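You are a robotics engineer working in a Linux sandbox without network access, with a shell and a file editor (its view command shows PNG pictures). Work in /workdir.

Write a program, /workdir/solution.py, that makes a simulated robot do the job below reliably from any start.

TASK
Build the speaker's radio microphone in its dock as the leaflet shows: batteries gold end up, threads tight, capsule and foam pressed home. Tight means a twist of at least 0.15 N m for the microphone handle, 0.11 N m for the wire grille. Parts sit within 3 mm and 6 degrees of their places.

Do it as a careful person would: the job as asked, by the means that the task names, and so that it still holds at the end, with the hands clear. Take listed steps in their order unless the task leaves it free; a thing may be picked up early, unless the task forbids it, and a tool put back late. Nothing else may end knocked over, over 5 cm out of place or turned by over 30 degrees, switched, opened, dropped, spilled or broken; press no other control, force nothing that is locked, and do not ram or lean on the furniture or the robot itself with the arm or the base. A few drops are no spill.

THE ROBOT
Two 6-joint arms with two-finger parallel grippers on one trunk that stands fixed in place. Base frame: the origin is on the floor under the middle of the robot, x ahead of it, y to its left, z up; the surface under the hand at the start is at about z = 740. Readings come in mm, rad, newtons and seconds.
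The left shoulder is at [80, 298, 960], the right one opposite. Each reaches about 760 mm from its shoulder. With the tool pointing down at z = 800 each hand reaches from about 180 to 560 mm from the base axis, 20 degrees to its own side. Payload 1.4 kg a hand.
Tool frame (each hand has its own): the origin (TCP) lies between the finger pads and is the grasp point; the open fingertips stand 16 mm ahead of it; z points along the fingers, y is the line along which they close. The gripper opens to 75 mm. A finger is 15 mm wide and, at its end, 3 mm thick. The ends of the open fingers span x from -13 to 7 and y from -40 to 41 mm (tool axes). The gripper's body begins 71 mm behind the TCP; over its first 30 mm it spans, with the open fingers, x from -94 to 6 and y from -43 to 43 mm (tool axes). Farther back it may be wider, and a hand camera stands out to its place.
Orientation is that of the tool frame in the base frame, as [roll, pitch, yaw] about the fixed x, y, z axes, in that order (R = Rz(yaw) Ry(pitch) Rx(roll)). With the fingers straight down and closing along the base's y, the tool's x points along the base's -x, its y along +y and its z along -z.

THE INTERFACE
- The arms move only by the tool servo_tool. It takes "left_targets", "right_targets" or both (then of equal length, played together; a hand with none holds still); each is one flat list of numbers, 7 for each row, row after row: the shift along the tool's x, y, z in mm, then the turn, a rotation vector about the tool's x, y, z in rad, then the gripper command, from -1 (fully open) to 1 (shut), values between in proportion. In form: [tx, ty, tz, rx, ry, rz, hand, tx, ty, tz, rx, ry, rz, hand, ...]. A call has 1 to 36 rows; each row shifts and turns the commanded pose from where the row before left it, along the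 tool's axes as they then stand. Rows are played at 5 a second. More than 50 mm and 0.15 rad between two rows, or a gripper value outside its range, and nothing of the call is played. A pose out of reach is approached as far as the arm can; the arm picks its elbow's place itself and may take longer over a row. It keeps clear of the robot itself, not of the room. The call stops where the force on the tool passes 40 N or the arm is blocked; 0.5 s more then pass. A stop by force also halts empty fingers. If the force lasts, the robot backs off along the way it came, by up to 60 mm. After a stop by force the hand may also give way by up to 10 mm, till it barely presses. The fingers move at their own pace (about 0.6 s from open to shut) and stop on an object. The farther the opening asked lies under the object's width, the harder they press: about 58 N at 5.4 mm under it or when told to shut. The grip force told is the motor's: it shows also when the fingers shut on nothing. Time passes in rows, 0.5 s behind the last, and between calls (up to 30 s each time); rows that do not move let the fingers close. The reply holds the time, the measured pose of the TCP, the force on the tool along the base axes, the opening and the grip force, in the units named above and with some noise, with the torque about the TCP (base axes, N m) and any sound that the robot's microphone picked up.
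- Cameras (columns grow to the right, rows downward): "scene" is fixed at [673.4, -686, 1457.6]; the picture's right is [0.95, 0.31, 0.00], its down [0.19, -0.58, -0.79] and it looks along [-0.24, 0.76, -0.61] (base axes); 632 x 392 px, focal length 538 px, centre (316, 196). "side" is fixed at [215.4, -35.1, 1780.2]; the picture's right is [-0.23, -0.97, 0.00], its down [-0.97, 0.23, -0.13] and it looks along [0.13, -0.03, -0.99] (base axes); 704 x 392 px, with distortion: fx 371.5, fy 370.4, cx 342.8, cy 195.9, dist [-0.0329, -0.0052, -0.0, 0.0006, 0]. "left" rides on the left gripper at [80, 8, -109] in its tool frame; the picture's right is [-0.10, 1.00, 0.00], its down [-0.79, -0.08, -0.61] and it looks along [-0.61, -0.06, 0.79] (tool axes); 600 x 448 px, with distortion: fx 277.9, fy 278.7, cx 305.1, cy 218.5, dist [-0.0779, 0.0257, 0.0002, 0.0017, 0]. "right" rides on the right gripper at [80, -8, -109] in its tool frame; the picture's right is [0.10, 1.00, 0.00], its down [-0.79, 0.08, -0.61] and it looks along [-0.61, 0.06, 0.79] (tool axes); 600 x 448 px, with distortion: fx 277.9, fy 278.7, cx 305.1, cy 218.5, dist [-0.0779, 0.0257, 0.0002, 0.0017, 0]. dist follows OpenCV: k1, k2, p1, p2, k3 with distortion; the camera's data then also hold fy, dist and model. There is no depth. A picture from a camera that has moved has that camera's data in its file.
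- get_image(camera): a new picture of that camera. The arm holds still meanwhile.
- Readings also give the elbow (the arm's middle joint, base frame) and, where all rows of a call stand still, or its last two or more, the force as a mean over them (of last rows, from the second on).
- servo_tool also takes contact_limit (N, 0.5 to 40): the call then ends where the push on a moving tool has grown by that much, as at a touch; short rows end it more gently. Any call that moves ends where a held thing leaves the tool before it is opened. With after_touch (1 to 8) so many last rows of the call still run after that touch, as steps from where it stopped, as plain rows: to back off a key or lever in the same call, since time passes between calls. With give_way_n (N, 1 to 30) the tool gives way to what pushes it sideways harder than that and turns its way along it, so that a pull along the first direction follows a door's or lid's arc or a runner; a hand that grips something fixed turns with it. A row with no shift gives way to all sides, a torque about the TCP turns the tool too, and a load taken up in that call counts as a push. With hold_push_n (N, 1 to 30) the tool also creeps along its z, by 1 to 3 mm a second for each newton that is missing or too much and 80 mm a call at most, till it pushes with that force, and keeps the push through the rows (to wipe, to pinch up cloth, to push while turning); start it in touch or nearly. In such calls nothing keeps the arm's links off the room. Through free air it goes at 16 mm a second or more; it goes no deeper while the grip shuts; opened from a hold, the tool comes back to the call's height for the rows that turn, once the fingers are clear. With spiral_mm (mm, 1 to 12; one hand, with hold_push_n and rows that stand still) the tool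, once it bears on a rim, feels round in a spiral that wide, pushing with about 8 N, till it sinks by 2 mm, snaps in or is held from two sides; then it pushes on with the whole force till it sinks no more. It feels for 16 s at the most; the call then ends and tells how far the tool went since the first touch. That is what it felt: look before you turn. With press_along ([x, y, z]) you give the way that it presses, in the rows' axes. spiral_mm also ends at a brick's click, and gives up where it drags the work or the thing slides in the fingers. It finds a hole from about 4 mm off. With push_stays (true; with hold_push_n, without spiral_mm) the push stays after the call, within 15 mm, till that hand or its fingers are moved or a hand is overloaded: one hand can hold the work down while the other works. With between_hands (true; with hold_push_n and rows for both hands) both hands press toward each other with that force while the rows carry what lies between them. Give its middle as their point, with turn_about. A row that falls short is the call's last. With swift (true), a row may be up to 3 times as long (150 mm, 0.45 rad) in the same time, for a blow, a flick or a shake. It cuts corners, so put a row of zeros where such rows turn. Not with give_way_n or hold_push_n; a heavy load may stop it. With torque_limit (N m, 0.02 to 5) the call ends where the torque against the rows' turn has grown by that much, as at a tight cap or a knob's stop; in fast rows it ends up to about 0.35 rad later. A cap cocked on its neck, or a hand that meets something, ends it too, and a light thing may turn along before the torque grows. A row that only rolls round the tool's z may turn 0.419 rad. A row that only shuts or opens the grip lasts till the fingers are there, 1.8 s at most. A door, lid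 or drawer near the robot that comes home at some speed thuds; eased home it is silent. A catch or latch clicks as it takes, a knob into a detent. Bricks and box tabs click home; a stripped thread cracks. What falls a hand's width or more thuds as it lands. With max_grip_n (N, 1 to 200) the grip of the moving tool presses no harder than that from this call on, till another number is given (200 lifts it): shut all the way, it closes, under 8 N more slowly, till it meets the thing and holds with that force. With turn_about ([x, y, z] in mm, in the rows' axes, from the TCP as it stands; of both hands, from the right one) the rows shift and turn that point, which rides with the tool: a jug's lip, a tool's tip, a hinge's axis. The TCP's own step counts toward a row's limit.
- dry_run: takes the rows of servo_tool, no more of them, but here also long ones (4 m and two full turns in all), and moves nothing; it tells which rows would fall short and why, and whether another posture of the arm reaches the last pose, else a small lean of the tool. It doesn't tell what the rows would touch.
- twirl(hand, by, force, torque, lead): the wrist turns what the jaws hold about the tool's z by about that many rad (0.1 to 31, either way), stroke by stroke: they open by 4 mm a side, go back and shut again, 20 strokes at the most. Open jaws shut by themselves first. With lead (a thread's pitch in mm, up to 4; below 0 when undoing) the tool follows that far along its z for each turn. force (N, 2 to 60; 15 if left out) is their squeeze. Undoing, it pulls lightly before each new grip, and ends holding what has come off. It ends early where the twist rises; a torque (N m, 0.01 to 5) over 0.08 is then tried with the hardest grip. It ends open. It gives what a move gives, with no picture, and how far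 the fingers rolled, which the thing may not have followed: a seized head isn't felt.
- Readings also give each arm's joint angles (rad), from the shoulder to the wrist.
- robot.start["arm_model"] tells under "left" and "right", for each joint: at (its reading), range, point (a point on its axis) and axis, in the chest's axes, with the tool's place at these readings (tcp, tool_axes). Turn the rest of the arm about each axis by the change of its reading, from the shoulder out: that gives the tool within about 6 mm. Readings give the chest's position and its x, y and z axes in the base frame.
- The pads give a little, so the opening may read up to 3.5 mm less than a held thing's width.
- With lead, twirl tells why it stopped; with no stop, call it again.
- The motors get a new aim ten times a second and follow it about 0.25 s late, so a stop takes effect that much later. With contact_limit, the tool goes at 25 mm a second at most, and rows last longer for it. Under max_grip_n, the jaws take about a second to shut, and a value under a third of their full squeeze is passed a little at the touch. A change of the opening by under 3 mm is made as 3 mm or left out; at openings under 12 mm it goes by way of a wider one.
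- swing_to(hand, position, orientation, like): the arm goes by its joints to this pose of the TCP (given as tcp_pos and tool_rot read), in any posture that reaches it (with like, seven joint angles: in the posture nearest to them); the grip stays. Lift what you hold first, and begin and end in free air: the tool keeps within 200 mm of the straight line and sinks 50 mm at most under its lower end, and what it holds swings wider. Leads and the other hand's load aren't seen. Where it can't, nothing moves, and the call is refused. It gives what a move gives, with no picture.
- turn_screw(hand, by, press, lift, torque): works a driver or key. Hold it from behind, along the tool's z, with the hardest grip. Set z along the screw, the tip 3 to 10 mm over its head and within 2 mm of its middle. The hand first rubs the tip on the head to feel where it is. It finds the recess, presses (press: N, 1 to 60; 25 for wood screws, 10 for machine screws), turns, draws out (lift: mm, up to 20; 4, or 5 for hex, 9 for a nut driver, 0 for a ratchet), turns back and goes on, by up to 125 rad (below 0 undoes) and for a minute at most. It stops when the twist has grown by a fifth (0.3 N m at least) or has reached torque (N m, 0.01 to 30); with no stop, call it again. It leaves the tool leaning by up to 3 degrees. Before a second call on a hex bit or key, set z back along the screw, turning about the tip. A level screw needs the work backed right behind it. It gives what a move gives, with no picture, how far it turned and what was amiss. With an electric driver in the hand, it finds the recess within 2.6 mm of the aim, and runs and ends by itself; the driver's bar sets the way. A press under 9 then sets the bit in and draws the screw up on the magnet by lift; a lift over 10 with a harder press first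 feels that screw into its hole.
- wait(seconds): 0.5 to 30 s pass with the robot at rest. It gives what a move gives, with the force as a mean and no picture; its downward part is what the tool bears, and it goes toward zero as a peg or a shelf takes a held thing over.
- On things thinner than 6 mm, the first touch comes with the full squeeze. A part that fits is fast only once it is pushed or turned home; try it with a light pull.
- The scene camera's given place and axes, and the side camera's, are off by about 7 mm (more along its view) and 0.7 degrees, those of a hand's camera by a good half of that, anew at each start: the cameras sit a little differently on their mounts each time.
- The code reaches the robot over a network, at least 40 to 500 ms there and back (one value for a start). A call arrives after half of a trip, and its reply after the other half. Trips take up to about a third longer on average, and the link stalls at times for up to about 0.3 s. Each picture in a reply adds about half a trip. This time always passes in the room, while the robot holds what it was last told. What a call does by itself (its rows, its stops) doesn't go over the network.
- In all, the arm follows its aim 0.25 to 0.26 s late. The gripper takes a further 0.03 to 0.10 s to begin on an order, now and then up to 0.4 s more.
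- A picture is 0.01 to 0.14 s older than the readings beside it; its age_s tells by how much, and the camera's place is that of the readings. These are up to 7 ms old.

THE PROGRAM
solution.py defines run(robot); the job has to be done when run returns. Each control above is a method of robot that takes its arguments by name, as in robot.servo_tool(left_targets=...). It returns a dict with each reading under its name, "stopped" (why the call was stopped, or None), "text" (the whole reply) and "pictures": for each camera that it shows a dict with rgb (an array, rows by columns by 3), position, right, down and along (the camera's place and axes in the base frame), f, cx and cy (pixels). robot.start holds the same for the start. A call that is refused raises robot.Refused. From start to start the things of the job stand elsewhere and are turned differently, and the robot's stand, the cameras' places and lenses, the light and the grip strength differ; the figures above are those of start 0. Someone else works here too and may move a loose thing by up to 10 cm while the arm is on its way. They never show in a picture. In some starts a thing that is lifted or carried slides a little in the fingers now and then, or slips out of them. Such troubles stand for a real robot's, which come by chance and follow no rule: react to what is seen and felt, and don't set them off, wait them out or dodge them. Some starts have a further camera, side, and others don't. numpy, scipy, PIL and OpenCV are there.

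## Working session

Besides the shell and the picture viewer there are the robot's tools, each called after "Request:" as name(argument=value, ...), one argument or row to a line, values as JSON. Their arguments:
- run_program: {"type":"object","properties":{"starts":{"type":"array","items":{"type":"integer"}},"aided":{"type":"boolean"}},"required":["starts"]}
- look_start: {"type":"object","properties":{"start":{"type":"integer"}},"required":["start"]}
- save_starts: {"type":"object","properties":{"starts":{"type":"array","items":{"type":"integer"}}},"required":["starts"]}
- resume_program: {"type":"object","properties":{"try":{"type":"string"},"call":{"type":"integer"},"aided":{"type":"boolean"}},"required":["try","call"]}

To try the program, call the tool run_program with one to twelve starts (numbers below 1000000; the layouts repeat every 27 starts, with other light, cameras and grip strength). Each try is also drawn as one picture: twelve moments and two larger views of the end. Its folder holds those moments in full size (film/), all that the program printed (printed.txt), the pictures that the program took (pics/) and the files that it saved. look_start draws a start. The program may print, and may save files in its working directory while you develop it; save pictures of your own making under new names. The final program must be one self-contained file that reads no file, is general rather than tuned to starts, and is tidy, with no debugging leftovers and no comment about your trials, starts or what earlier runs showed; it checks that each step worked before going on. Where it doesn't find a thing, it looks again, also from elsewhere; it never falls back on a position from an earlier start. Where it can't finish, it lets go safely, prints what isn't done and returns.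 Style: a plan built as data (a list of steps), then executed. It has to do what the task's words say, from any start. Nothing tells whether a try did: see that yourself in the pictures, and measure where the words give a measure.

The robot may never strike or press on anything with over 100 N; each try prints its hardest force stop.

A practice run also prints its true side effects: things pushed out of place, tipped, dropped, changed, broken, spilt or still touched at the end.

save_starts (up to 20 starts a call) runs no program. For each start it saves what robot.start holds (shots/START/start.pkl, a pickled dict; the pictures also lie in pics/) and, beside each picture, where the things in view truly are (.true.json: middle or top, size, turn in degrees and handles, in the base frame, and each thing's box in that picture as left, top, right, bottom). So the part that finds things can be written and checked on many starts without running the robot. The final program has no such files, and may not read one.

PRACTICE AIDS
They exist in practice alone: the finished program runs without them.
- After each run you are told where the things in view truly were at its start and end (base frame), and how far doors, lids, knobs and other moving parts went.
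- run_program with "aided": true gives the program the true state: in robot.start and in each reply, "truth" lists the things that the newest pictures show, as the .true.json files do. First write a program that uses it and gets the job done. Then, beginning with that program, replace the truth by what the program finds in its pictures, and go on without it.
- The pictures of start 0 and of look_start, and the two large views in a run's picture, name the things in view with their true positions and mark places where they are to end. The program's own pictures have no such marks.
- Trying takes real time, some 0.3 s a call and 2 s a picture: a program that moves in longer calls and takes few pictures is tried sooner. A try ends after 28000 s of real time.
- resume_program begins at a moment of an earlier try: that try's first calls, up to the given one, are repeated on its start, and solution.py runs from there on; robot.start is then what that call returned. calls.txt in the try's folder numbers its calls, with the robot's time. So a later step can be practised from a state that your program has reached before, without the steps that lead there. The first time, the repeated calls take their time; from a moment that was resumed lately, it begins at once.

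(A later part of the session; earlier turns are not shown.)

```bash
cd /workdir && cat src/k_mating.py src/l_job.py; cat tools/dev.py tools/aided.py tools/drops.py tools/reseek.py
```

```text
# ---------------------------------------------------------------- joining parts

# Heights over a part's seat: where it meets the rim, where the hand leaves it, and where it then lies.
# A `captive` part cannot fall off once it is at the rim, and `overhang` is how far something stands up into it there.
Mate = namedtuple('Mate', 'mouth release rest captive overhang push', defaults=[False, 0, 1.5])
MATES = {
    'barrel': Mate(20.3, 0, 0),
    'battery': Mate(38, 18, 0),
    'handle': Mate(11, 3.5, 3.5, True, 12, 2),
    'six-sided ring': Mate(26.6, 22.4, 0, True),
    'channel ring': Mate(18.3, 0, 0, True),
    'capsule': Mate(8.6, .6, .6),
    'grille': Mate(8.7, 4, 4, True, 23),
    'foam': Mate(24, 1, 1, True, 14),
}
TAMPING = Mate(29, 0, 0, push=2)
ROUND = turn(Z, np.arange(16) * np.pi / 4)[:, :3, 0]


class Builder(Handler):
    def jostle(self):
        """After a touch the dock may have shifted, and the barrel has come back upright in it."""
        for thing in self.stack():
            if thing.name == 'dock':
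                thing.loosen(thing.spread([.7, .7, 0, 0, 0, .01]))
            elif thing.name == 'barrel':
                thing.put(thing.parent, thing.seat, [.3, .3, .2, .004, .004, .025])

    def line_up(self, arm, goal):
        """Holds the part at a goal that each new picture may correct."""
        for _ in range(3):
            self.slide(arm, goal(), .3)
            self.settle(arm, goal(), 1.1, 3)
            self.confirm(arm, self.dock)
            if arm.miss(goal()) < 1.8:
                break

    def insert(self, arm, mate, seat, held):
        """Lowers a part with a light push, and rocks it round wherever it catches.

        `seat` tells the part's goal in the room and `held` its pose in the hand, as the newest pictures have them.
        A captive part that seems to stay high is left to the next step, for its thread may have caught already.
        """
        def tool(level, lean=np.zeros(3)):
            return raised(seat() @ frame(R=rot(lean)), level) @ inv(held())

        def height():
            return (arm.world() @ held() - seat())[2, 3]

        def sink(level):
            path = [arm.reach(tool(h)) for h in (level + 2, level, level)]
            self.follow(arm, path, .2, free=False, push=np.outer([0, 0, -push], Z))

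        def rock(angle):
            leans = [*angle * ROUND, np.zeros(3)]
            self.follow(arm, [arm.reach(tool(height() - 1, lean)) for lean in leans], .5, free=False, push=push)

        if mate.overhang:
            self.line_up(arm, lambda: tool(mate.mouth + mate.overhang + 6))
        for attempt in range(4):
            self.line_up(arm, lambda: tool(mate.mouth + 5))
            level, stalls, push = mate.mouth - 1, 0, mate.push + .6 * attempt
            sink(level)
            while stalls < 2 and height() > mate.release + 1.5:
                before = height()
                if before > level - 2:
                    rock(.09 if before > mate.mouth - 6 else .025)
                level = max(height() - 7, mate.release)
                if height() > mate.release + 1.5:
                    sink(level)
                stalls = 0 if height() < before - 2 else stalls + 1
            if height() < min(mate.release + 3.5, mate.mouth - 2.2):
                return
            self.jostle()
        if not mate.captive or height() > mate.mouth + 5:
            raise Setback('the part does not go in')

    def place(self, thing, host, seat):
        """Takes a part to its seat on the host and leaves it there."""
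        mate = MATES[thing.name]
        rise = mate.mouth + mate.overhang + 18 - mate.release
        arm = self.fetch(thing, Goal(raised(host.world() @ seat, mate.release), rise))
        if thing.name == 'six-sided ring' and apply(inv(thing.pose), [[-6, 0, 15.2], [6.6, 0, 15.2]])[:, 2].min() < 2.5:
            raise Setback('a fingertip reaches too far into the ring')
        seats = seat @ (SPINS[::12] if thing.name == 'barrel' else SPINS)
        seat = seats[self.carry(arm, raised(host.world() @ seats, mate.release), rise)]
        self.confirm(arm, self.dock)
        self.heard = ''
        self.insert(arm, mate, lambda: host.world() @ seat, lambda: thing.pose)
        self.follow(arm, [arm.q], free=False, push=WEIGHTS.get(thing.name, 0) + .5)
        thing.seat, thing.turned, thing.snapped = seat, 0., 'snap' in self.heard
        thing.put(host, raised(seat, mate.rest), [.3, .3, .6, .008, .008, .1])
        self.jostle()
        self.let_go(arm, thing, 8 if thing.name == 'battery' else 14)

    def check(self, thing):
        self.confirm(self.active, thing)

    def hover(self, thing, level, opening, rise):
        """Brings a hand over a part on the stack; tells which, and its pose with the fingertips at that level of the part."""
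        T = frame(apply(thing.world(), level * Z)) @ SPINS[:, None] @ turn(Y, PITCHES[:4]) @ DOWN @ TIP
        T = T.reshape(-1, 4, 4)
        costs = [self.workable(arm, T, rise, opening, self.stack()) + 25 * (1 + T[:, 2, 2])
                 + .3 * norm(np.nan_to_num(arm.ik(T)) - arm.q) for arm in self.arms]
        a, i = np.unravel_index(np.argmin(costs), np.shape(costs))
        if not np.isfinite(costs[a][i]):
            raise Setback(f'no hand can press on the {thing.name}')
        arm, touch = self.arms[a], inv(thing.world()) @ T[i]
        self.park(self.other(arm))
        arm.opening = opening
        self.travel(arm, arm.reach(raised(T[i], rise)))
        return arm, touch

    def tamp(self, thing, opening):
        """Sees that a ring has slid down the neck; if it hangs, a fingertip on either side strokes it down."""
        for attempt in range(3):
            if attempt:
                arm, touch = self.hover(thing, thing.shape.height, opening, 48)
                self.insert(arm, TAMPING, thing.world, lambda: inv(touch))
                self.jostle()
                self.slide(arm, raised(arm.world(), 45), .45)
            view = self.look(self.active)
            if view.shows(thing, .2) and view.seen[thing].score > .5:
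                return
        raise Setback(f'the {thing.name} does not come to its seat')

    def best_stroke(self, thing, opening):
        """The arm and the longest run of tool poses, clockwise, in which a hand can turn a part on the stack."""
        level, count, best = GRIPS[thing.name][0].holds[0].pose[2, 3], 60, (0, None, None)
        upright = frame(thing.world()[:3, 3])
        for arm in self.arms:
            for pitch in PITCHES[:4].tolist() + [-PITCHES[3], .5, -.5]:
                T = upright @ turn(Z, -np.arange(count) * 2 * np.pi / count) @ frame(level * Z) @ turn(Y, pitch) @ DOWN
                fine = np.isfinite(self.workable(arm, T, 6, opening, self.stack()))
                for first in np.flatnonzero(fine & ~np.roll(fine, 1)):
                    length = np.roll(fine, -first).argmin()
                    worth = length / (1 + 5 * abs(pitch))
                    if worth > best[0] and length > 5:
                        best = worth, arm, np.roll(T, -first, 0)[:length]
        if best[1] is None:
            raise Setback(f'no hand can turn the {thing.name}')
        return best[1:]

    def screw(self, thing, torque):
        """Runs a part down its thread stroke by stroke, then tightens it in small steps till the wrist feels the torque."""
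        grip = GRIPS[thing.name][0]._replace(force=58)
        opening = grip.width + 14
        arm, stroke = self.best_stroke(thing, opening)
        rises = headroom(thing.shape, thing.world(), stroke)
        entry = (self.strain(arm, stroke, rises, opening).clip(max=50) + np.arange(len(stroke)) / 100).argmin()
        self.park(self.other(arm))
        arm.opening = opening
        self.travel(arm, arm.reach(raised(stroke[entry], rises[entry])))
        stroke = inv(frame(thing.world()[:3, 3])) @ stroke
        self.confirm(arm, thing)
        stroke = frame(thing.world()[:3, 3]) @ stroke
        self.come_down(arm, stroke[entry])
        path = np.array([arm.reach(T) for T in stroke])
        for _ in range(60):
            at = norm(path - arm.q).argmin()
            if at:
                self.follow(arm, path[at - 1::-1])
            self.clasp(arm, grip)
            if not arm.holds():
                raise Setback(f'the {thing.name} is not where it should be turned')
            tight = self.stroke(arm, thing, path, torque)
            self.open(arm, opening)
            if tight or thing.turned > 30:
                break
        thing.put(thing.parent, thing.seat, [.3, .3, .5, .006, .006, .1])
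        self.jostle()
        self.let_go(arm, thing, 14)
        if not tight:
            thing.seat = None
            raise Setback(f'the thread of the {thing.name} does not take')
        self.confirm(arm, thing)

    def stroke(self, arm, thing, path, torque):
        """One turn of the wrist; the push keeps the dock from turning along. Tells whether the thread is tight."""
        at, slack = 0., 9
        while at < len(path) - 1.6:
            before = at
            if slack > 6:
                self.follow(arm, path[int(at) + 1:], free=False, push=4, torque_limit=.1)
                at, slack = float(norm(path - arm.q).argmin()), 0
            else:
                at += .55
                self.follow(arm, [path[int(at)] + at % 1 * (path[int(at) + 1] - path[int(at)])], free=False, push=13)
                slack = 0 if arm.twist > .12 else slack + 1
                if arm.twist > torque:
                    self.follow(arm, [arm.q], free=False)
                    return True
            thing.turned += (at - before) * np.pi / 30
        self.follow(arm, [arm.q], free=False)
        return False

    def press(self, thing, opening):
        """Presses a part home with the fingertips, harder and harder till it snaps."""
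        arm, touch = self.hover(thing, thing.shape.height - opening / 10, opening, 25)
        self.confirm(arm, thing)
        touch = thing.world() @ touch
        self.slide(arm, raised(touch, 6), .3)
        self.settle(arm, raised(touch, 6), 1.5)
        self.heard = ''
        self.slide(arm, raised(touch, -4), .1, free=False)
        q, level, push = arm.q, arm.world()[2, 3], 0.
        proud = level - touch[2, 3]
        while arm.force[2] < (14 if thing.snapped else 34) and push < 52 and arm.world()[2, 3] > level - 16:
            push += 4 if arm.force[2] < 26 else 2
            self.follow(arm, [q], .3, free=False, push=push)
            thing.snapped |= 'snap' in self.heard
        pressed = thing.snapped or (arm.force[2] >= 34 and proud < 3)
        self.follow(arm, [q], .5, free=False)
        thing.put(thing.parent, thing.seat, [.3, .3, .5, .006, .006, .1])
        self.jostle()
        self.slide(arm, raised(touch, 30), .45)
        if not pressed:
            raise Setback(f'the {thing.name} did not take the push')
        self.confirm(arm, thing)
# ---------------------------------------------------------------- the job

# Each part goes to its seat on the host; then the named method sees it home, with those settings.
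Step = namedtuple('Step', 'part host seat finish settings', defaults=[{}])
PLAN = [
    Step('dock', None, None, 'check'),
    Step('barrel', 'dock', (0, 0, 9.3), 'check'),
    Step('battery', 'barrel', (-7.98, 0, 39), 'check'),
    Step('battery', 'barrel', (7.98, 0, 39), 'check'),
    Step('handle', 'barrel', (0, 0, 65.8), 'screw', {'torque': .35}),
    Step('six-sided ring', 'handle', (0, 0, 78.2), 'tamp', {'opening': 35}),
    Step('channel ring', 'handle', (0, 0, 87), 'tamp', {'opening': 35}),
    Step('capsule', 'handle', (0, 0, 96.6), 'press', {'opening': 4}),
    Step('grille', 'handle', (0, 0, 96), 'screw', {'torque': .3}),
    Step('foam', 'grille', (0, 0, 13.5), 'press', {'opening': 22}),
]
TRIES_A_STEP = 7


class Job(Builder):
    def do(self, step, thing):
        if any(arm.load for arm in self.arms):
            raise Setback('a hand is still full')
        if not thing.known:
            raise Setback(f'the {thing.name} is not found')
        if step.host is None:
            site = self.site(thing)
            if norm((site - thing.world())[:2, 3]) > 5:
                self.set_down(self.fetch(thing, Goal(site, 40)), [(site, 0)])
        elif thing.seat is None or not thing.stacked:
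            self.place(thing, self.things[PARTS.index(step.host)], frame(step.seat))
        getattr(self, step.finish)(thing, **step.settings)
        thing.done = True

    def recover(self, thing):
        """Frees the hands, and looks anew at where the trouble was."""
        arm = self.active
        place = arm.world()[:3, 3]
        for attempt in range(4):
            try:
                self.free_hand(arm, blind=attempt > 0)
                return self.review(self.trouble_spot(place, thing))
            except Setback as setback:
                print(f'While recovering, {setback}.')

    def trouble_spot(self, hand, thing):
        if thing.known and norm((thing.middle() - hand)[:2]) < 120:
            return thing.middle()
        return np.r_[hand[:2], TABLE + 20]

    def withdraw(self):
        for arm in self.arms:
            try:
                if arm.grip:
                    self.free_hand(arm, blind=True)
                self.park(arm)
            except Setback as setback:
                print(f'While withdrawing, {setback}.')

    def execute(self, plan):
        self.measure_field(self.survey(self.parts))
        self.work(plan)

    def work(self, plan):
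        """Takes the first step that is not done, till all are done or one has failed too often."""
        failures = dict.fromkeys(self.things, 0)
        while undone := [(step, thing) for step, thing in zip(plan, self.things) if not thing.done]:
            step, thing = undone[0]
            try:
                self.do(step, thing)
            except Setback as setback:
                print(f'Setback: {setback}.')
                failures[thing] += 1
                if failures[thing] == TRIES_A_STEP:
                    break
                self.recover(thing)
        self.withdraw()
        print('Not done: ' + ', '.join(step.part for step, _ in undone) if undone else 'The microphone is built.')


def run(robot):
    Job(robot).execute(PLAN)
# development harness: loads src/*.py into one namespace, adds logging and truth helpers
import glob, pickle, time, sys, os
import types
if 'mic' not in sys.modules:
    sys.modules['mic'] = types.ModuleType('mic')
    for _f in sorted(glob.glob('/workdir/src/*.py')): exec(compile(open(_f).read(), _f, 'exec'), sys.modules['mic'].__dict__)
from mic import *
import mic
np.set_printoptions(precision=1, suppress=True, linewidth=170)
LONG = {'microphone dock': 'dock', 'battery barrel': 'barrel', 'slim battery': 'battery', 'six-sided ring': 'six-sided ring', 'channel ring': 'channel ring', 'microphone handle': 'handle', 'microphone capsule': 'capsule', 'wire grille': 'grille', 'foam windscreen': 'foam', 'cell holder': 'cell holder', 'capsule holder': 'capsule holder'}
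def tpose(t):
    n = LONG[t['name']]; S = SHAPES[n]; yaw = np.radians(t['yaw'])
    if t['tilt'] < 45: return frame([*t['centre'][:2], t['foot_top_z'][0]]) @ turn(Z, yaw)
    c = np.array(t['centre'], float); c[2] = 740 + S.radius
    return frame(c) @ turn(Z, yaw + np.pi) @ turn(Y, np.pi / 2) @ frame(-S.middle)
class Spy:
    """wraps the robot; logs every call and reply"""
    def __init__(s, robot):
        s.robot, s.start, s.Refused, s.log, s.T = robot, robot.start, robot.Refused, [('start', {}, robot.start)], {}
        s.note(robot.start)
    def note(s, r):
        t = r.get('truth') or []
        for n in set(x['name'] for x in t):
            if n in LONG: s.T[LONG[n]] = [x for x in t if x['name'] == n]
    def __getattr__(s, name):
        def f(**k):
            r = getattr(s.robot, name)(**k); s.log.append((name, k, r)); s.note(r)
            if r.get('stopped'): print('   [%d] stopped: %s' % (len(s.log) - 1, r['stopped']))
            return r
        return f
    def save(s): pickle.dump(s.log, open('log.pkl', 'wb'))
    def extra(s):
        return ' | '.join(l for l in s.log[-1][2]['text'].split('\n') if not l.startswith(('stops so', 'left_', 'right_', 'chest', 'time', 'left joints', 'right joints')))
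class Replay:
    """plays a log back as a robot"""
    class Refused(Exception): pass
    def __init__(s, path): s.log = pickle.load(open(path, 'rb')); s.start = s.log[0][2]; s.i = 0
    def __getattr__(s, name):
        def f(**k):
            s.i += 1; assert s.log[s.i][0] == name, (s.i, name, s.log[s.i][0]); return s.log[s.i][2]
        return f
def seed(cell, truth, spread=8):
    for t in truth or []:
        if t['name'] in LONG:
            same = [x for x in cell.things if x.name == LONG[t['name']]]; T = tpose(t)
            if any(x.pose is not None and (len(same) == 1 or norm(x.world()[:3, 3] - T[:3, 3]) < 35) for x in same): continue
            for x in same:
                if x.pose is None: x.lay(T, spread, .05); break
def draw(view, s=2, g=.7):
    pic = view.picture; im = cv2.resize((255 * (pic.rgb / 255.) ** g).astype(np.uint8), None, fx=s, fy=s, interpolation=cv2.INTER_CUBIC)
    for t in view.bodies:
        if not t.known or t.name == 'palm': continue
        o = view.outline(*view.setting(t), 3.5)
        if o:
            for u in o.pixels: cv2.circle(im, tuple(np.round((u + .5) * s - .5).astype(int)), 1, (255, 0, 255), -1)
    return im
def save(im, path): cv2.imwrite(path, im[..., ::-1])
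def sheet(ims, cols, path):
    h = max(i.shape[0] for i in ims); w = max(i.shape[1] for i in ims); S = np.zeros(((len(ims) + cols - 1) // cols * h, cols * w, 3), np.uint8)
    for n, i in enumerate(ims): S[n // cols * h:n // cols * h + i.shape[0], n % cols * w:n % cols * w + i.shape[1]] = i
    save(S, path)
def replay_views(path, seeding=True):
    """feeds a log's readings and pictures through the estimator (no grasps)"""
    R = Replay(path); c = Cell(R); seed(c, R.start.get('truth'))
    for i, (name, k, r) in enumerate(R.log[1:], 1):
        if name == 'get_image':
            if k['camera'] not in ('left', 'right'): continue
            R.i = i - 1; v = c.look(c.arms[k['camera'] == 'right']); yield c, v, r; seed(c, r.get('truth'))
        elif 'left_tcp_pos' in r:
            for a in c.arms: a.read(r)

def checkpoint(c, spy, tag):
    r, c.robot, rep, c.reply = c.robot, None, c.reply, None; c.calls = len(spy.log) - 1 + spy.__dict__.get('base', 0)
    pickle.dump(c, open(f'cp_{tag}.pkl', 'wb')); c.robot, c.reply = r, rep
    print(f'== checkpoint {tag} at call {c.calls}')
def restore(path, spy, calls=None):
    c = pickle.load(open(path, 'rb')); c.robot = spy; spy.base = calls or c.calls; c.reply = spy.start
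    for t in c.things: t.shape = SHAPES[t.name]; t.__dict__.setdefault('snapped', False); t.__dict__.setdefault('sighted', False); t.__dict__.setdefault('stops', [])
    c.dock, c.parts = c.things[0], c.things[:10]
    for a in c.arms:
        a.__dict__.setdefault('adrift', False); a.__dict__.setdefault('woods', [])
        if isinstance(spy, Spy) and a.name + '_force' in spy.start and np.abs(np.array(spy.start[a.name + '_joint angles'])[JOINTS] - a.reading).max() > .05: print('Traceback RESUME DIVERGED', a.name)
        for k, f in a.fingers.items(): f.shape = FINGERS[k]
    return c
def part(c, n, i=0): return [t for t in c.things if t.name == n][i]
def tell(c, spy, *things):
    for t in things:
        if t.name not in spy.T: continue
        W = t.world(); x = min(spy.T[t.name], key=lambda x: norm(x['centre'] - t.middle()))
        print(' est %s t%.1f y%.0f | %s t%s y%s z%s' % (t.middle(), np.degrees(np.arccos(min(1, W[2, 2]))), np.degrees(np.arctan2(W[1, 0], W[0, 0])), x['centre'], x['tilt'], x['yaw'], x['foot_top_z']))
def scores(v): return ' '.join('%s %.2f' % (t.name[:7], f.score) for t, f in v.seen.items() if f)

def tr(spy, *names): return ' '.join('%s %s z%s t%s y%.0f' % (n[:4], x['centre'][:2], x['foot_top_z'][0], x['tilt'], x['yaw']) for n in names for x in spy.T.get(n, []))
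exec(open('/workdir/tools/dev.py').read())
import traceback
class Aided(Job):
    def n(s): return len(s.robot.log) - 1 + s.robot.__dict__.get('base', 0)
    def look(s, arm):
        s.view = v = Job.look(s, arm); return v
    def confirm(s, arm, *things):
        s.view = None
        try: return Job.confirm(s, arm, *things)
        finally:
            v = s.view; ts = [t for t in (arm.load, *things) if t]
            print('  [%d] %s w%.1f' % (s.n(), arm.name[0], arm.width), ' '.join('%s:%s' % (t.name[:7], v and v.seen.get(t) and '%.2f/%d/%.1f' % (v.seen[t].score, v.seen[t].count, v.seen[t].share)) for t in ts), end=''); tell(s, s.robot, ts[0]) if ts and ts[0].name in s.robot.T else print()
    def do(s, step, thing):
        v, s.view = getattr(s, 'view', None), None
        checkpoint(s, s.robot, str(s.n())); print('STEP', step.part)
        Job.do(s, step, thing)
    def pick(s, thing, c):
        print('  pick', thing.name, c.arm.name, 'cost %.1f opening %.0f direct %s' % (c.cost, c.opening, c.direct)); return Job.pick(s, thing, c)
    def insert(s, arm, mate, seat, held):
        n = s.n(); print('  insert', arm.load and arm.load.name, 'tip', apply(inv(held()), [0, 0, 15.2]), 'slant %.0f' % np.degrees(np.arccos(-held()[2, 2])))
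        try: Job.insert(s, arm, mate, seat, held)
        finally: print('  inserted after %s%d calls at' % ('' if arm.load else 'T', s.n() - n), (arm.world() @ held() - seat())[:3, 3])
    def screw(s, t, torque):
        try: Job.screw(s, t, torque)
        finally: print('  screwed', t.name, 'turned %.1f' % t.turned)
    def stroke(s, arm, t, path, torque):
        r = Job.stroke(s, arm, t, path, torque); print('   stroke', len(path), 'turned %.1f' % t.turned, r, 'max twist %.2f' % max(x[2].get(arm.name + '_ft_torque', [0] * 3)[2] for x in s.robot.log[-3:])); return r
    def press(s, t, opening):
        n = len(s.robot.log)
        try: Job.press(s, t, opening)
        finally: print('  pressed', t.name, 'heard', s.heard, 'max force %.0f' % max(x[2].get(s.active.name + '_force', [0] * 3)[2] for x in s.robot.log[n - 1:]))
    def survey(s, *a, **k):
        v = Job.survey(s, *a, **k); print('  [%d] survey: %d views, missing %s' % (s.n(), len(v), [t.name for t in s.missing()])); return v
    def review(s, place):
        print('  [%d] review at' % s.n(), place); Job.review(s, place)
mic.Aided = Aided; Aided.__module__ = 'mic'
class Tee:
    def __init__(s): s.f = open('out.txt', 'w', buffering=1); s.o = sys.stdout
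    def write(s, t):
        s.f.write(t)
        if t.startswith(('Setback', 'While', 'Not done', 'The mic', 'Traceback')): s.o.write(t + '\n')
    def flush(s): pass
def run(robot):
    sys.stdout = Tee()
    spy = Spy(robot); c = Aided(spy); t0 = time.process_time()
    try: c.execute(PLAN)
    except Exception: print('Traceback ' + traceback.format_exc()[-900:])
    finally: spy.save(); print('calls', len(spy.log), 'cpu %.0f' % (time.process_time() - t0))
# practice of the recovery: lets parts fall on purpose
exec(open('/workdir/tools/aided.py').read())
class Dropper(Spy):
    fuse = None
    def servo_tool(s, **k):
        call = Spy.__getattr__(s, 'servo_tool'); key = next(x for x in k if x.endswith('_targets')); R = np.reshape(k[key], (-1, 7))
        if s.fuse is None or R[0, 6] < .99: return call(**k)
        run = np.cumsum(norm(R[:, :3]))
        if run[-1] < s.fuse: s.fuse -= run[-1]; return call(**k)
        i = int(np.searchsorted(run, s.fuse)); s.fuse = None; R = R[:i + 2].copy(); w = next(r for _, _, r in s.log[::-1] if 'left_force' in r)[key[:-8] + '_gripper_width']
        R[i:, 6] = max(1 - 2 * (w + 8) / 75, -1); r = call(**{key: R.ravel().tolist()}); s.fell = r[key[:-8] + '_tcp_pos']
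        r = dict(call(**{key: [0, 0, 0, 0, 0, 0, 1]})); r['stopped'] = 'the held thing left the tool'; return r
LEVEL = {'barrel': 9, 'battery': 66, 'handle': 79, 'six-sided ring': 176, 'channel ring': 162, 'capsule': 172, 'grille': 175, 'foam': 186}
class Drops(Aided):
    def pick(s, thing, c):
        s.trail += c.arm.name[0] + ('' if c.direct else '*') + '%.0f ' % c.cost
        if c.direct and s.dist: s.robot.fuse = s.dist
        try: return Aided.pick(s, thing, c)
        finally:
            if not c.arm.load: s.robot.fuse = None
    def drill(s, rng, names):
        s.dist, s.trail = 0, ''
        s.measure_field(s.survey(s.parts)); s.do(PLAN[0], s.dock)
        for i in names:
            t = s.things[i]
            for cycle in range(3):
                s.dist = (rng.uniform(15, 120) if rng.random() < .65 else rng.uniform(120, 330)) * (cycle < 2); s.trail = ''; s.robot.fell = None; n0 = s.n()
                for attempt in range(4):
                    s.view = None; checkpoint(s, s.robot, str(s.n()))
                    try:
                        if not t.known: s.trail += 'UNKNOWN '; break
                        goal = raised(s.dock.world(), LEVEL[t.name]); arm = s.fetch(t, Goal(goal, 40))
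                        if s.dist: s.carry(arm, goal @ SPINS, 40)
                        s.robot.fuse = None; s.free_hand(arm, False); s.trail += 'OK'; break
                    except Setback as e:
                        s.robot.fuse = None; print('setback', e)
                        if s.robot.fell is None: s.trail += '<%s> ' % str(e)[:60]
                        m = s.n(); c0 = time.process_time(); s.recover(t); s.trail += 'rec%d/%.0fs ' % (s.n() - m, time.process_time() - c0)
                        if s.robot.fell is not None: break
                x = min(s.robot.T[t.name], key=lambda x: norm(x['centre'] - t.middle()) if t.known else 0); d = min(s.robot.T['dock'], key=lambda x: 0)['centre'] - s.dock.middle()
                est = 'err %s t%.0f' % (np.round(t.middle() + d - x['centre']), np.degrees(np.arccos(np.clip(t.world()[2, 2], -1, 1)))) if t.known else 'MISSING'
                print('CYCLE [%d] %s d%.0f h%s | %s | true %s t%s %s' % (n0, t.name[:7], s.dist, s.robot.fell and round(s.robot.fell[2] - 740), s.trail, [int(v) for v in x['centre']], x['tilt'], est))
                if not t.known or x['centre'][2] < 700: t.pose = None; s.parts = [p for p in s.parts if p is not t]; break
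mic.Drops = Drops; Drops.__module__ = 'mic'
def run(robot):
    sys.stdout = Tee(); spy = Dropper(robot); c = Drops(spy); rng = np.random.default_rng(int(abs(robot.start['left_tcp_pos'][0]) * 10))
    try: c.drill(rng, rng.permutation([1, 2, 4, 5, 6, 7, 8, 9]))
    except Exception: print('Traceback ' + traceback.format_exc()[-900:])
    finally: spy.save(); print('calls', len(spy.log))
# seeks a thing anew in logged pictures: reseek.py RUN,checkpoint,first,last,name ...
exec(open('/workdir/tools/drops.py').read())
def reseek(run,cp,a,b,name):
    R=Replay(f'/workdir/runs/{run}/log.pkl'); R.start={}; c=restore(f'/workdir/runs/{run}/cp_{cp}.pkl',R); t=part(c,name); t.pose=t.parent=None; views=[]; truth=None
    for i in range(a-1,b+1):
        n,k,r=R.log[i]
        if n=='get_image':
            R.i=i-1; arm=c.arms[k['camera']=='right']; arm.has_crept=lambda d:False; views.append(Job.look(c,arm))
            truth=next((x for x in r['truth'] if LONG.get(x['name'])==name),truth)
        else:
            c.reply=r
            for arm in c.arms: arm.read(r)
    t0=time.time(); c.seek(views,True); ims=[]
    print(run,cp,len(views),'%.0fs'%(time.time()-t0),truth['centre'],truth['tilt'],t.known and (t.middle(),'tilt %.0f'%np.degrees(np.arccos(t.pose[2,2]))),end=' ')
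    for v in views if t.known else ():
        c.recall(v); f=v.fit(t); print('%.2f'%f.score if f else None,end=' '); Q=apply(v.placed(t),t.shape.middle); u=v.picture.pixel(Q)*2; h=int(t.shape.size*556/Q[2])+20
        ims.append(cv2.resize(cv2.getRectSubPix(draw(v),(2*h,2*h),tuple(map(float,u))),(250,250)))
    print(); return ims
if __name__=='__main__':
    ims=[]
    for a in sys.argv[1:]:
        run,cp,i,j,name=a.split(','); ims+=reseek(run,int(cp),int(i),int(j),name)
    sheet(ims,6,'/workdir/view/a.png')
```

```bash
cd /workdir && cp -r src src_ctx7 && ls runs/036_start8/cp_* runs/036_start9/cp_* | tr '\n' ' ' | sed 's/runs\/036_//g' ; grep -h "^CYCLE" runs/036_start8/out.txt runs/036_start9/out.txt | grep grille | cut -c7-200; grep -n "review at\|survey:" runs/036_start9/out.txt | head -20; rm -f view/a.png; timeout 500 python3 tools/reseek.py 036_start8,497,492,497,grille 036_start8,553,519,524,grille 036_start9,190,185,190,grille
```

```text
start8/cp_110.pkl start8/cp_128.pkl start8/cp_148.pkl start8/cp_166.pkl start8/cp_187.pkl start8/cp_214.pkl start8/cp_236.pkl start8/cp_256.pkl start8/cp_26.pkl start8/cp_275.pkl start8/cp_292.pkl start8/cp_312.pkl start8/cp_332.pkl start8/cp_406.pkl start8/cp_442.pkl start8/cp_459.pkl start8/cp_46.pkl start8/cp_478.pkl start8/cp_497.pkl start8/cp_553.pkl start8/cp_560.pkl start8/cp_595.pkl start8/cp_602.pkl start8/cp_609.pkl start8/cp_616.pkl start8/cp_623.pkl start8/cp_630.pkl start8/cp_650.pkl start8/cp_671.pkl start8/cp_70.pkl start8/cp_817.pkl start8/cp_93.pkl start9/cp_116.pkl start9/cp_136.pkl start9/cp_153.pkl start9/cp_172.pkl start9/cp_190.pkl start9/cp_206.pkl start9/cp_236.pkl start9/cp_243.pkl start9/cp_257.pkl start9/cp_264.pkl start9/cp_271.pkl start9/cp_278.pkl start9/cp_28.pkl start9/cp_285.pkl start9/cp_305.pkl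 start9/cp_322.pkl start9/cp_339.pkl start9/cp_386.pkl start9/cp_405.pkl start9/cp_488.pkl start9/cp_51.pkl start9/cp_523.pkl start9/cp_557.pkl start9/cp_564.pkl start9/cp_582.pkl start9/cp_599.pkl start9/cp_616.pkl start9/cp_636.pkl start9/cp_655.pkl start9/cp_673.pkl start9/cp_694.pkl start9/cp_713.pkl start9/cp_74.pkl start9/cp_97.pkl [478] grille d232 h166 | l1 rec9/2s  | true [328, -12, 765] t119 err [ 2. -1. -1.] t79
[497] grille d47 hNone | l*10 <the grille is not where it should be> rec36/9s <no hand can take the grille> rec7/1s <no hand can take the grille> rec35/14s <no hand can take the grille> rec7/1s 
[602] grille d0 hNone | <no hand can take the grille> rec7/1s <no hand can take the grille> rec7/1s <no hand can take the grille> rec7/1s <no hand can take the grille> rec7/1s  | true [424, -154
[172] grille d54 h85 | r1 rec9/2s  | true [383, -276, 766] t140 err [ 7.  1. -2.] t79
[190] grille d227 hNone | r6 <the grille is not where it should be> rec7/1s r1 <the grille is not where it should be> rec17/2s <no hand can take the grille> rec7/1s r1 <the grille is not where i
[257] grille d0 hNone | <no hand can take the grille> rec7/1s <no hand can take the grille> rec7/1s <no hand can take the grille> rec7/1s <no hand can take the grille> rec7/1s  | true [388, -281
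1:  [28] survey: 12 views, missing []
16:  [67] review at [521.7  71.5 760. ]
17:  [74] survey: 3 views, missing ['cell holder']
25:  [90] review at [485.7  19.9 760. ]
26:  [97] survey: 3 views, missing []
42:  [129] review at [475.7 128.6 760. ]
43:  [136] survey: 3 views, missing []
50:  [146] review at [490.3 132.3 760. ]
51:  [153] survey: 3 views, missing []
66:  [183] review at [ 313.  -276.9  760. ]
67:  [190] survey: 3 views, missing []
74:  [200] review at [ 395.3 -278.9  763.4]
75:  [206] survey: 3 views, missing []
84:  [228] review at [ 396.5 -282.6  765.9]
85:  [236] survey: 3 views, missing []
88:  [237] review at [ 394.9 -332.6  760. ]
89:  [243] survey: 3 views, missing []
94:  [249] review at [ 392.9 -279.4  766. ]
95:  [257] survey: 3 views, missing []
99:  [258] review at [ 397.1 -282.4  763.5]
036_start8 497 3 3s [328.0, -12.0, 765.0] 119 (array([325.4,  -3.7, 764.1]), 'tilt 101') 0.53 0.62 0.39 
036_start8 553 2 4s [424.0, -154.0, 766.0] 159 (array([ 418.6, -145.3,  765.8]), 'tilt 158') 0.66 0.51 
036_start9 190 3 2s [383.0, -276.0, 766.0] 140 (array([ 389.3, -274.9,  763.4]), 'tilt 81') 0.54 0.48 0.36 
```

View /workdir/view/a.png

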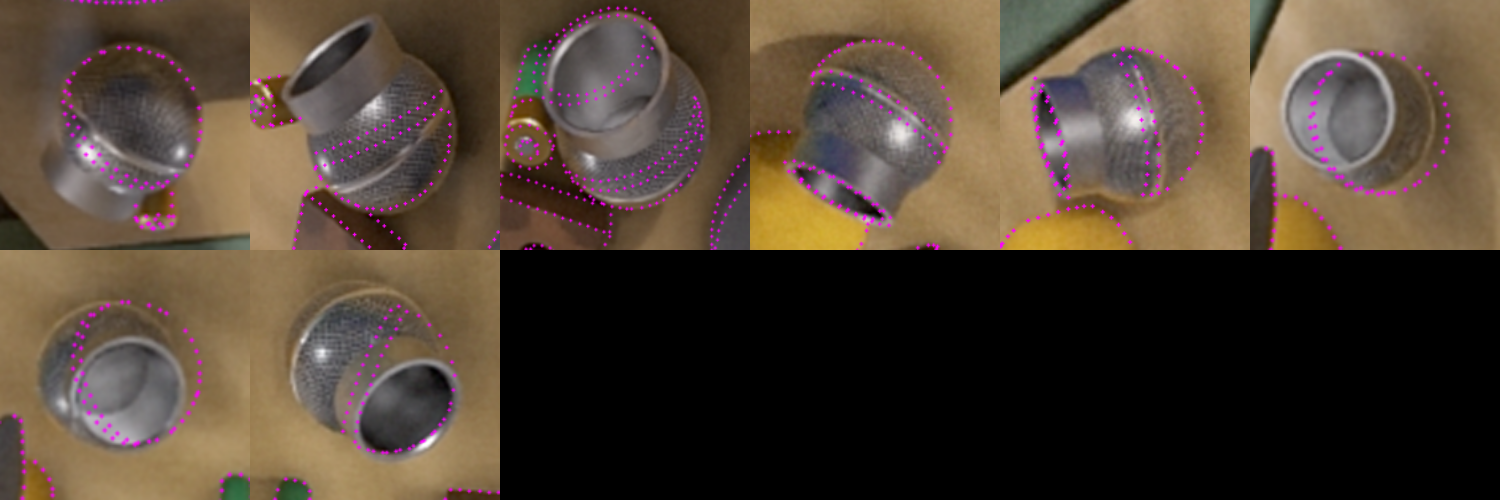

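```bash
cd /workdir && echo "exec(open('/workdir/tools/aided.py').read())" > solution.py && cat tools/summ.py
```

```text
# one short report per run folder: python3 tools/summ.py 033
import sys, glob, re
for d in sorted(glob.glob(f'/workdir/runs/{sys.argv[1]}*')):
    try: L = open(d + '/out.txt').read().split('\n')
    except OSError: continue
    out = []
    for l in L:
        if l.startswith('STEP'): out.append('|' + l[5:9])
        elif l.startswith('  pick'): out.append('p' + l.split(' cost')[0].split()[-1][0] + ('' if l.endswith('True') else '*'))
        elif l.startswith('  inserted'): out.append('i' + l.split()[2])
        elif l.startswith('  screwed'): out.append('s' + l.split()[-1])
        elif l.startswith('  pressed'): out.append('P' + l.split()[-1] + ('snap' if 'snap' in l else '-'))
        elif 'survey:' in l: out.append('v' + l.split('survey: ')[1].split()[0] + ('' if l.endswith('[]') else l.split('missing ')[1]))
        elif l.startswith(('Setback', 'While', 'Not done', 'The mic', 'Traceback', 'calls')): out.append('<<' + l.replace('Setback: ', '')[:70] + '>>')
    print(d.split('/')[-1], ' '.join(out))
```

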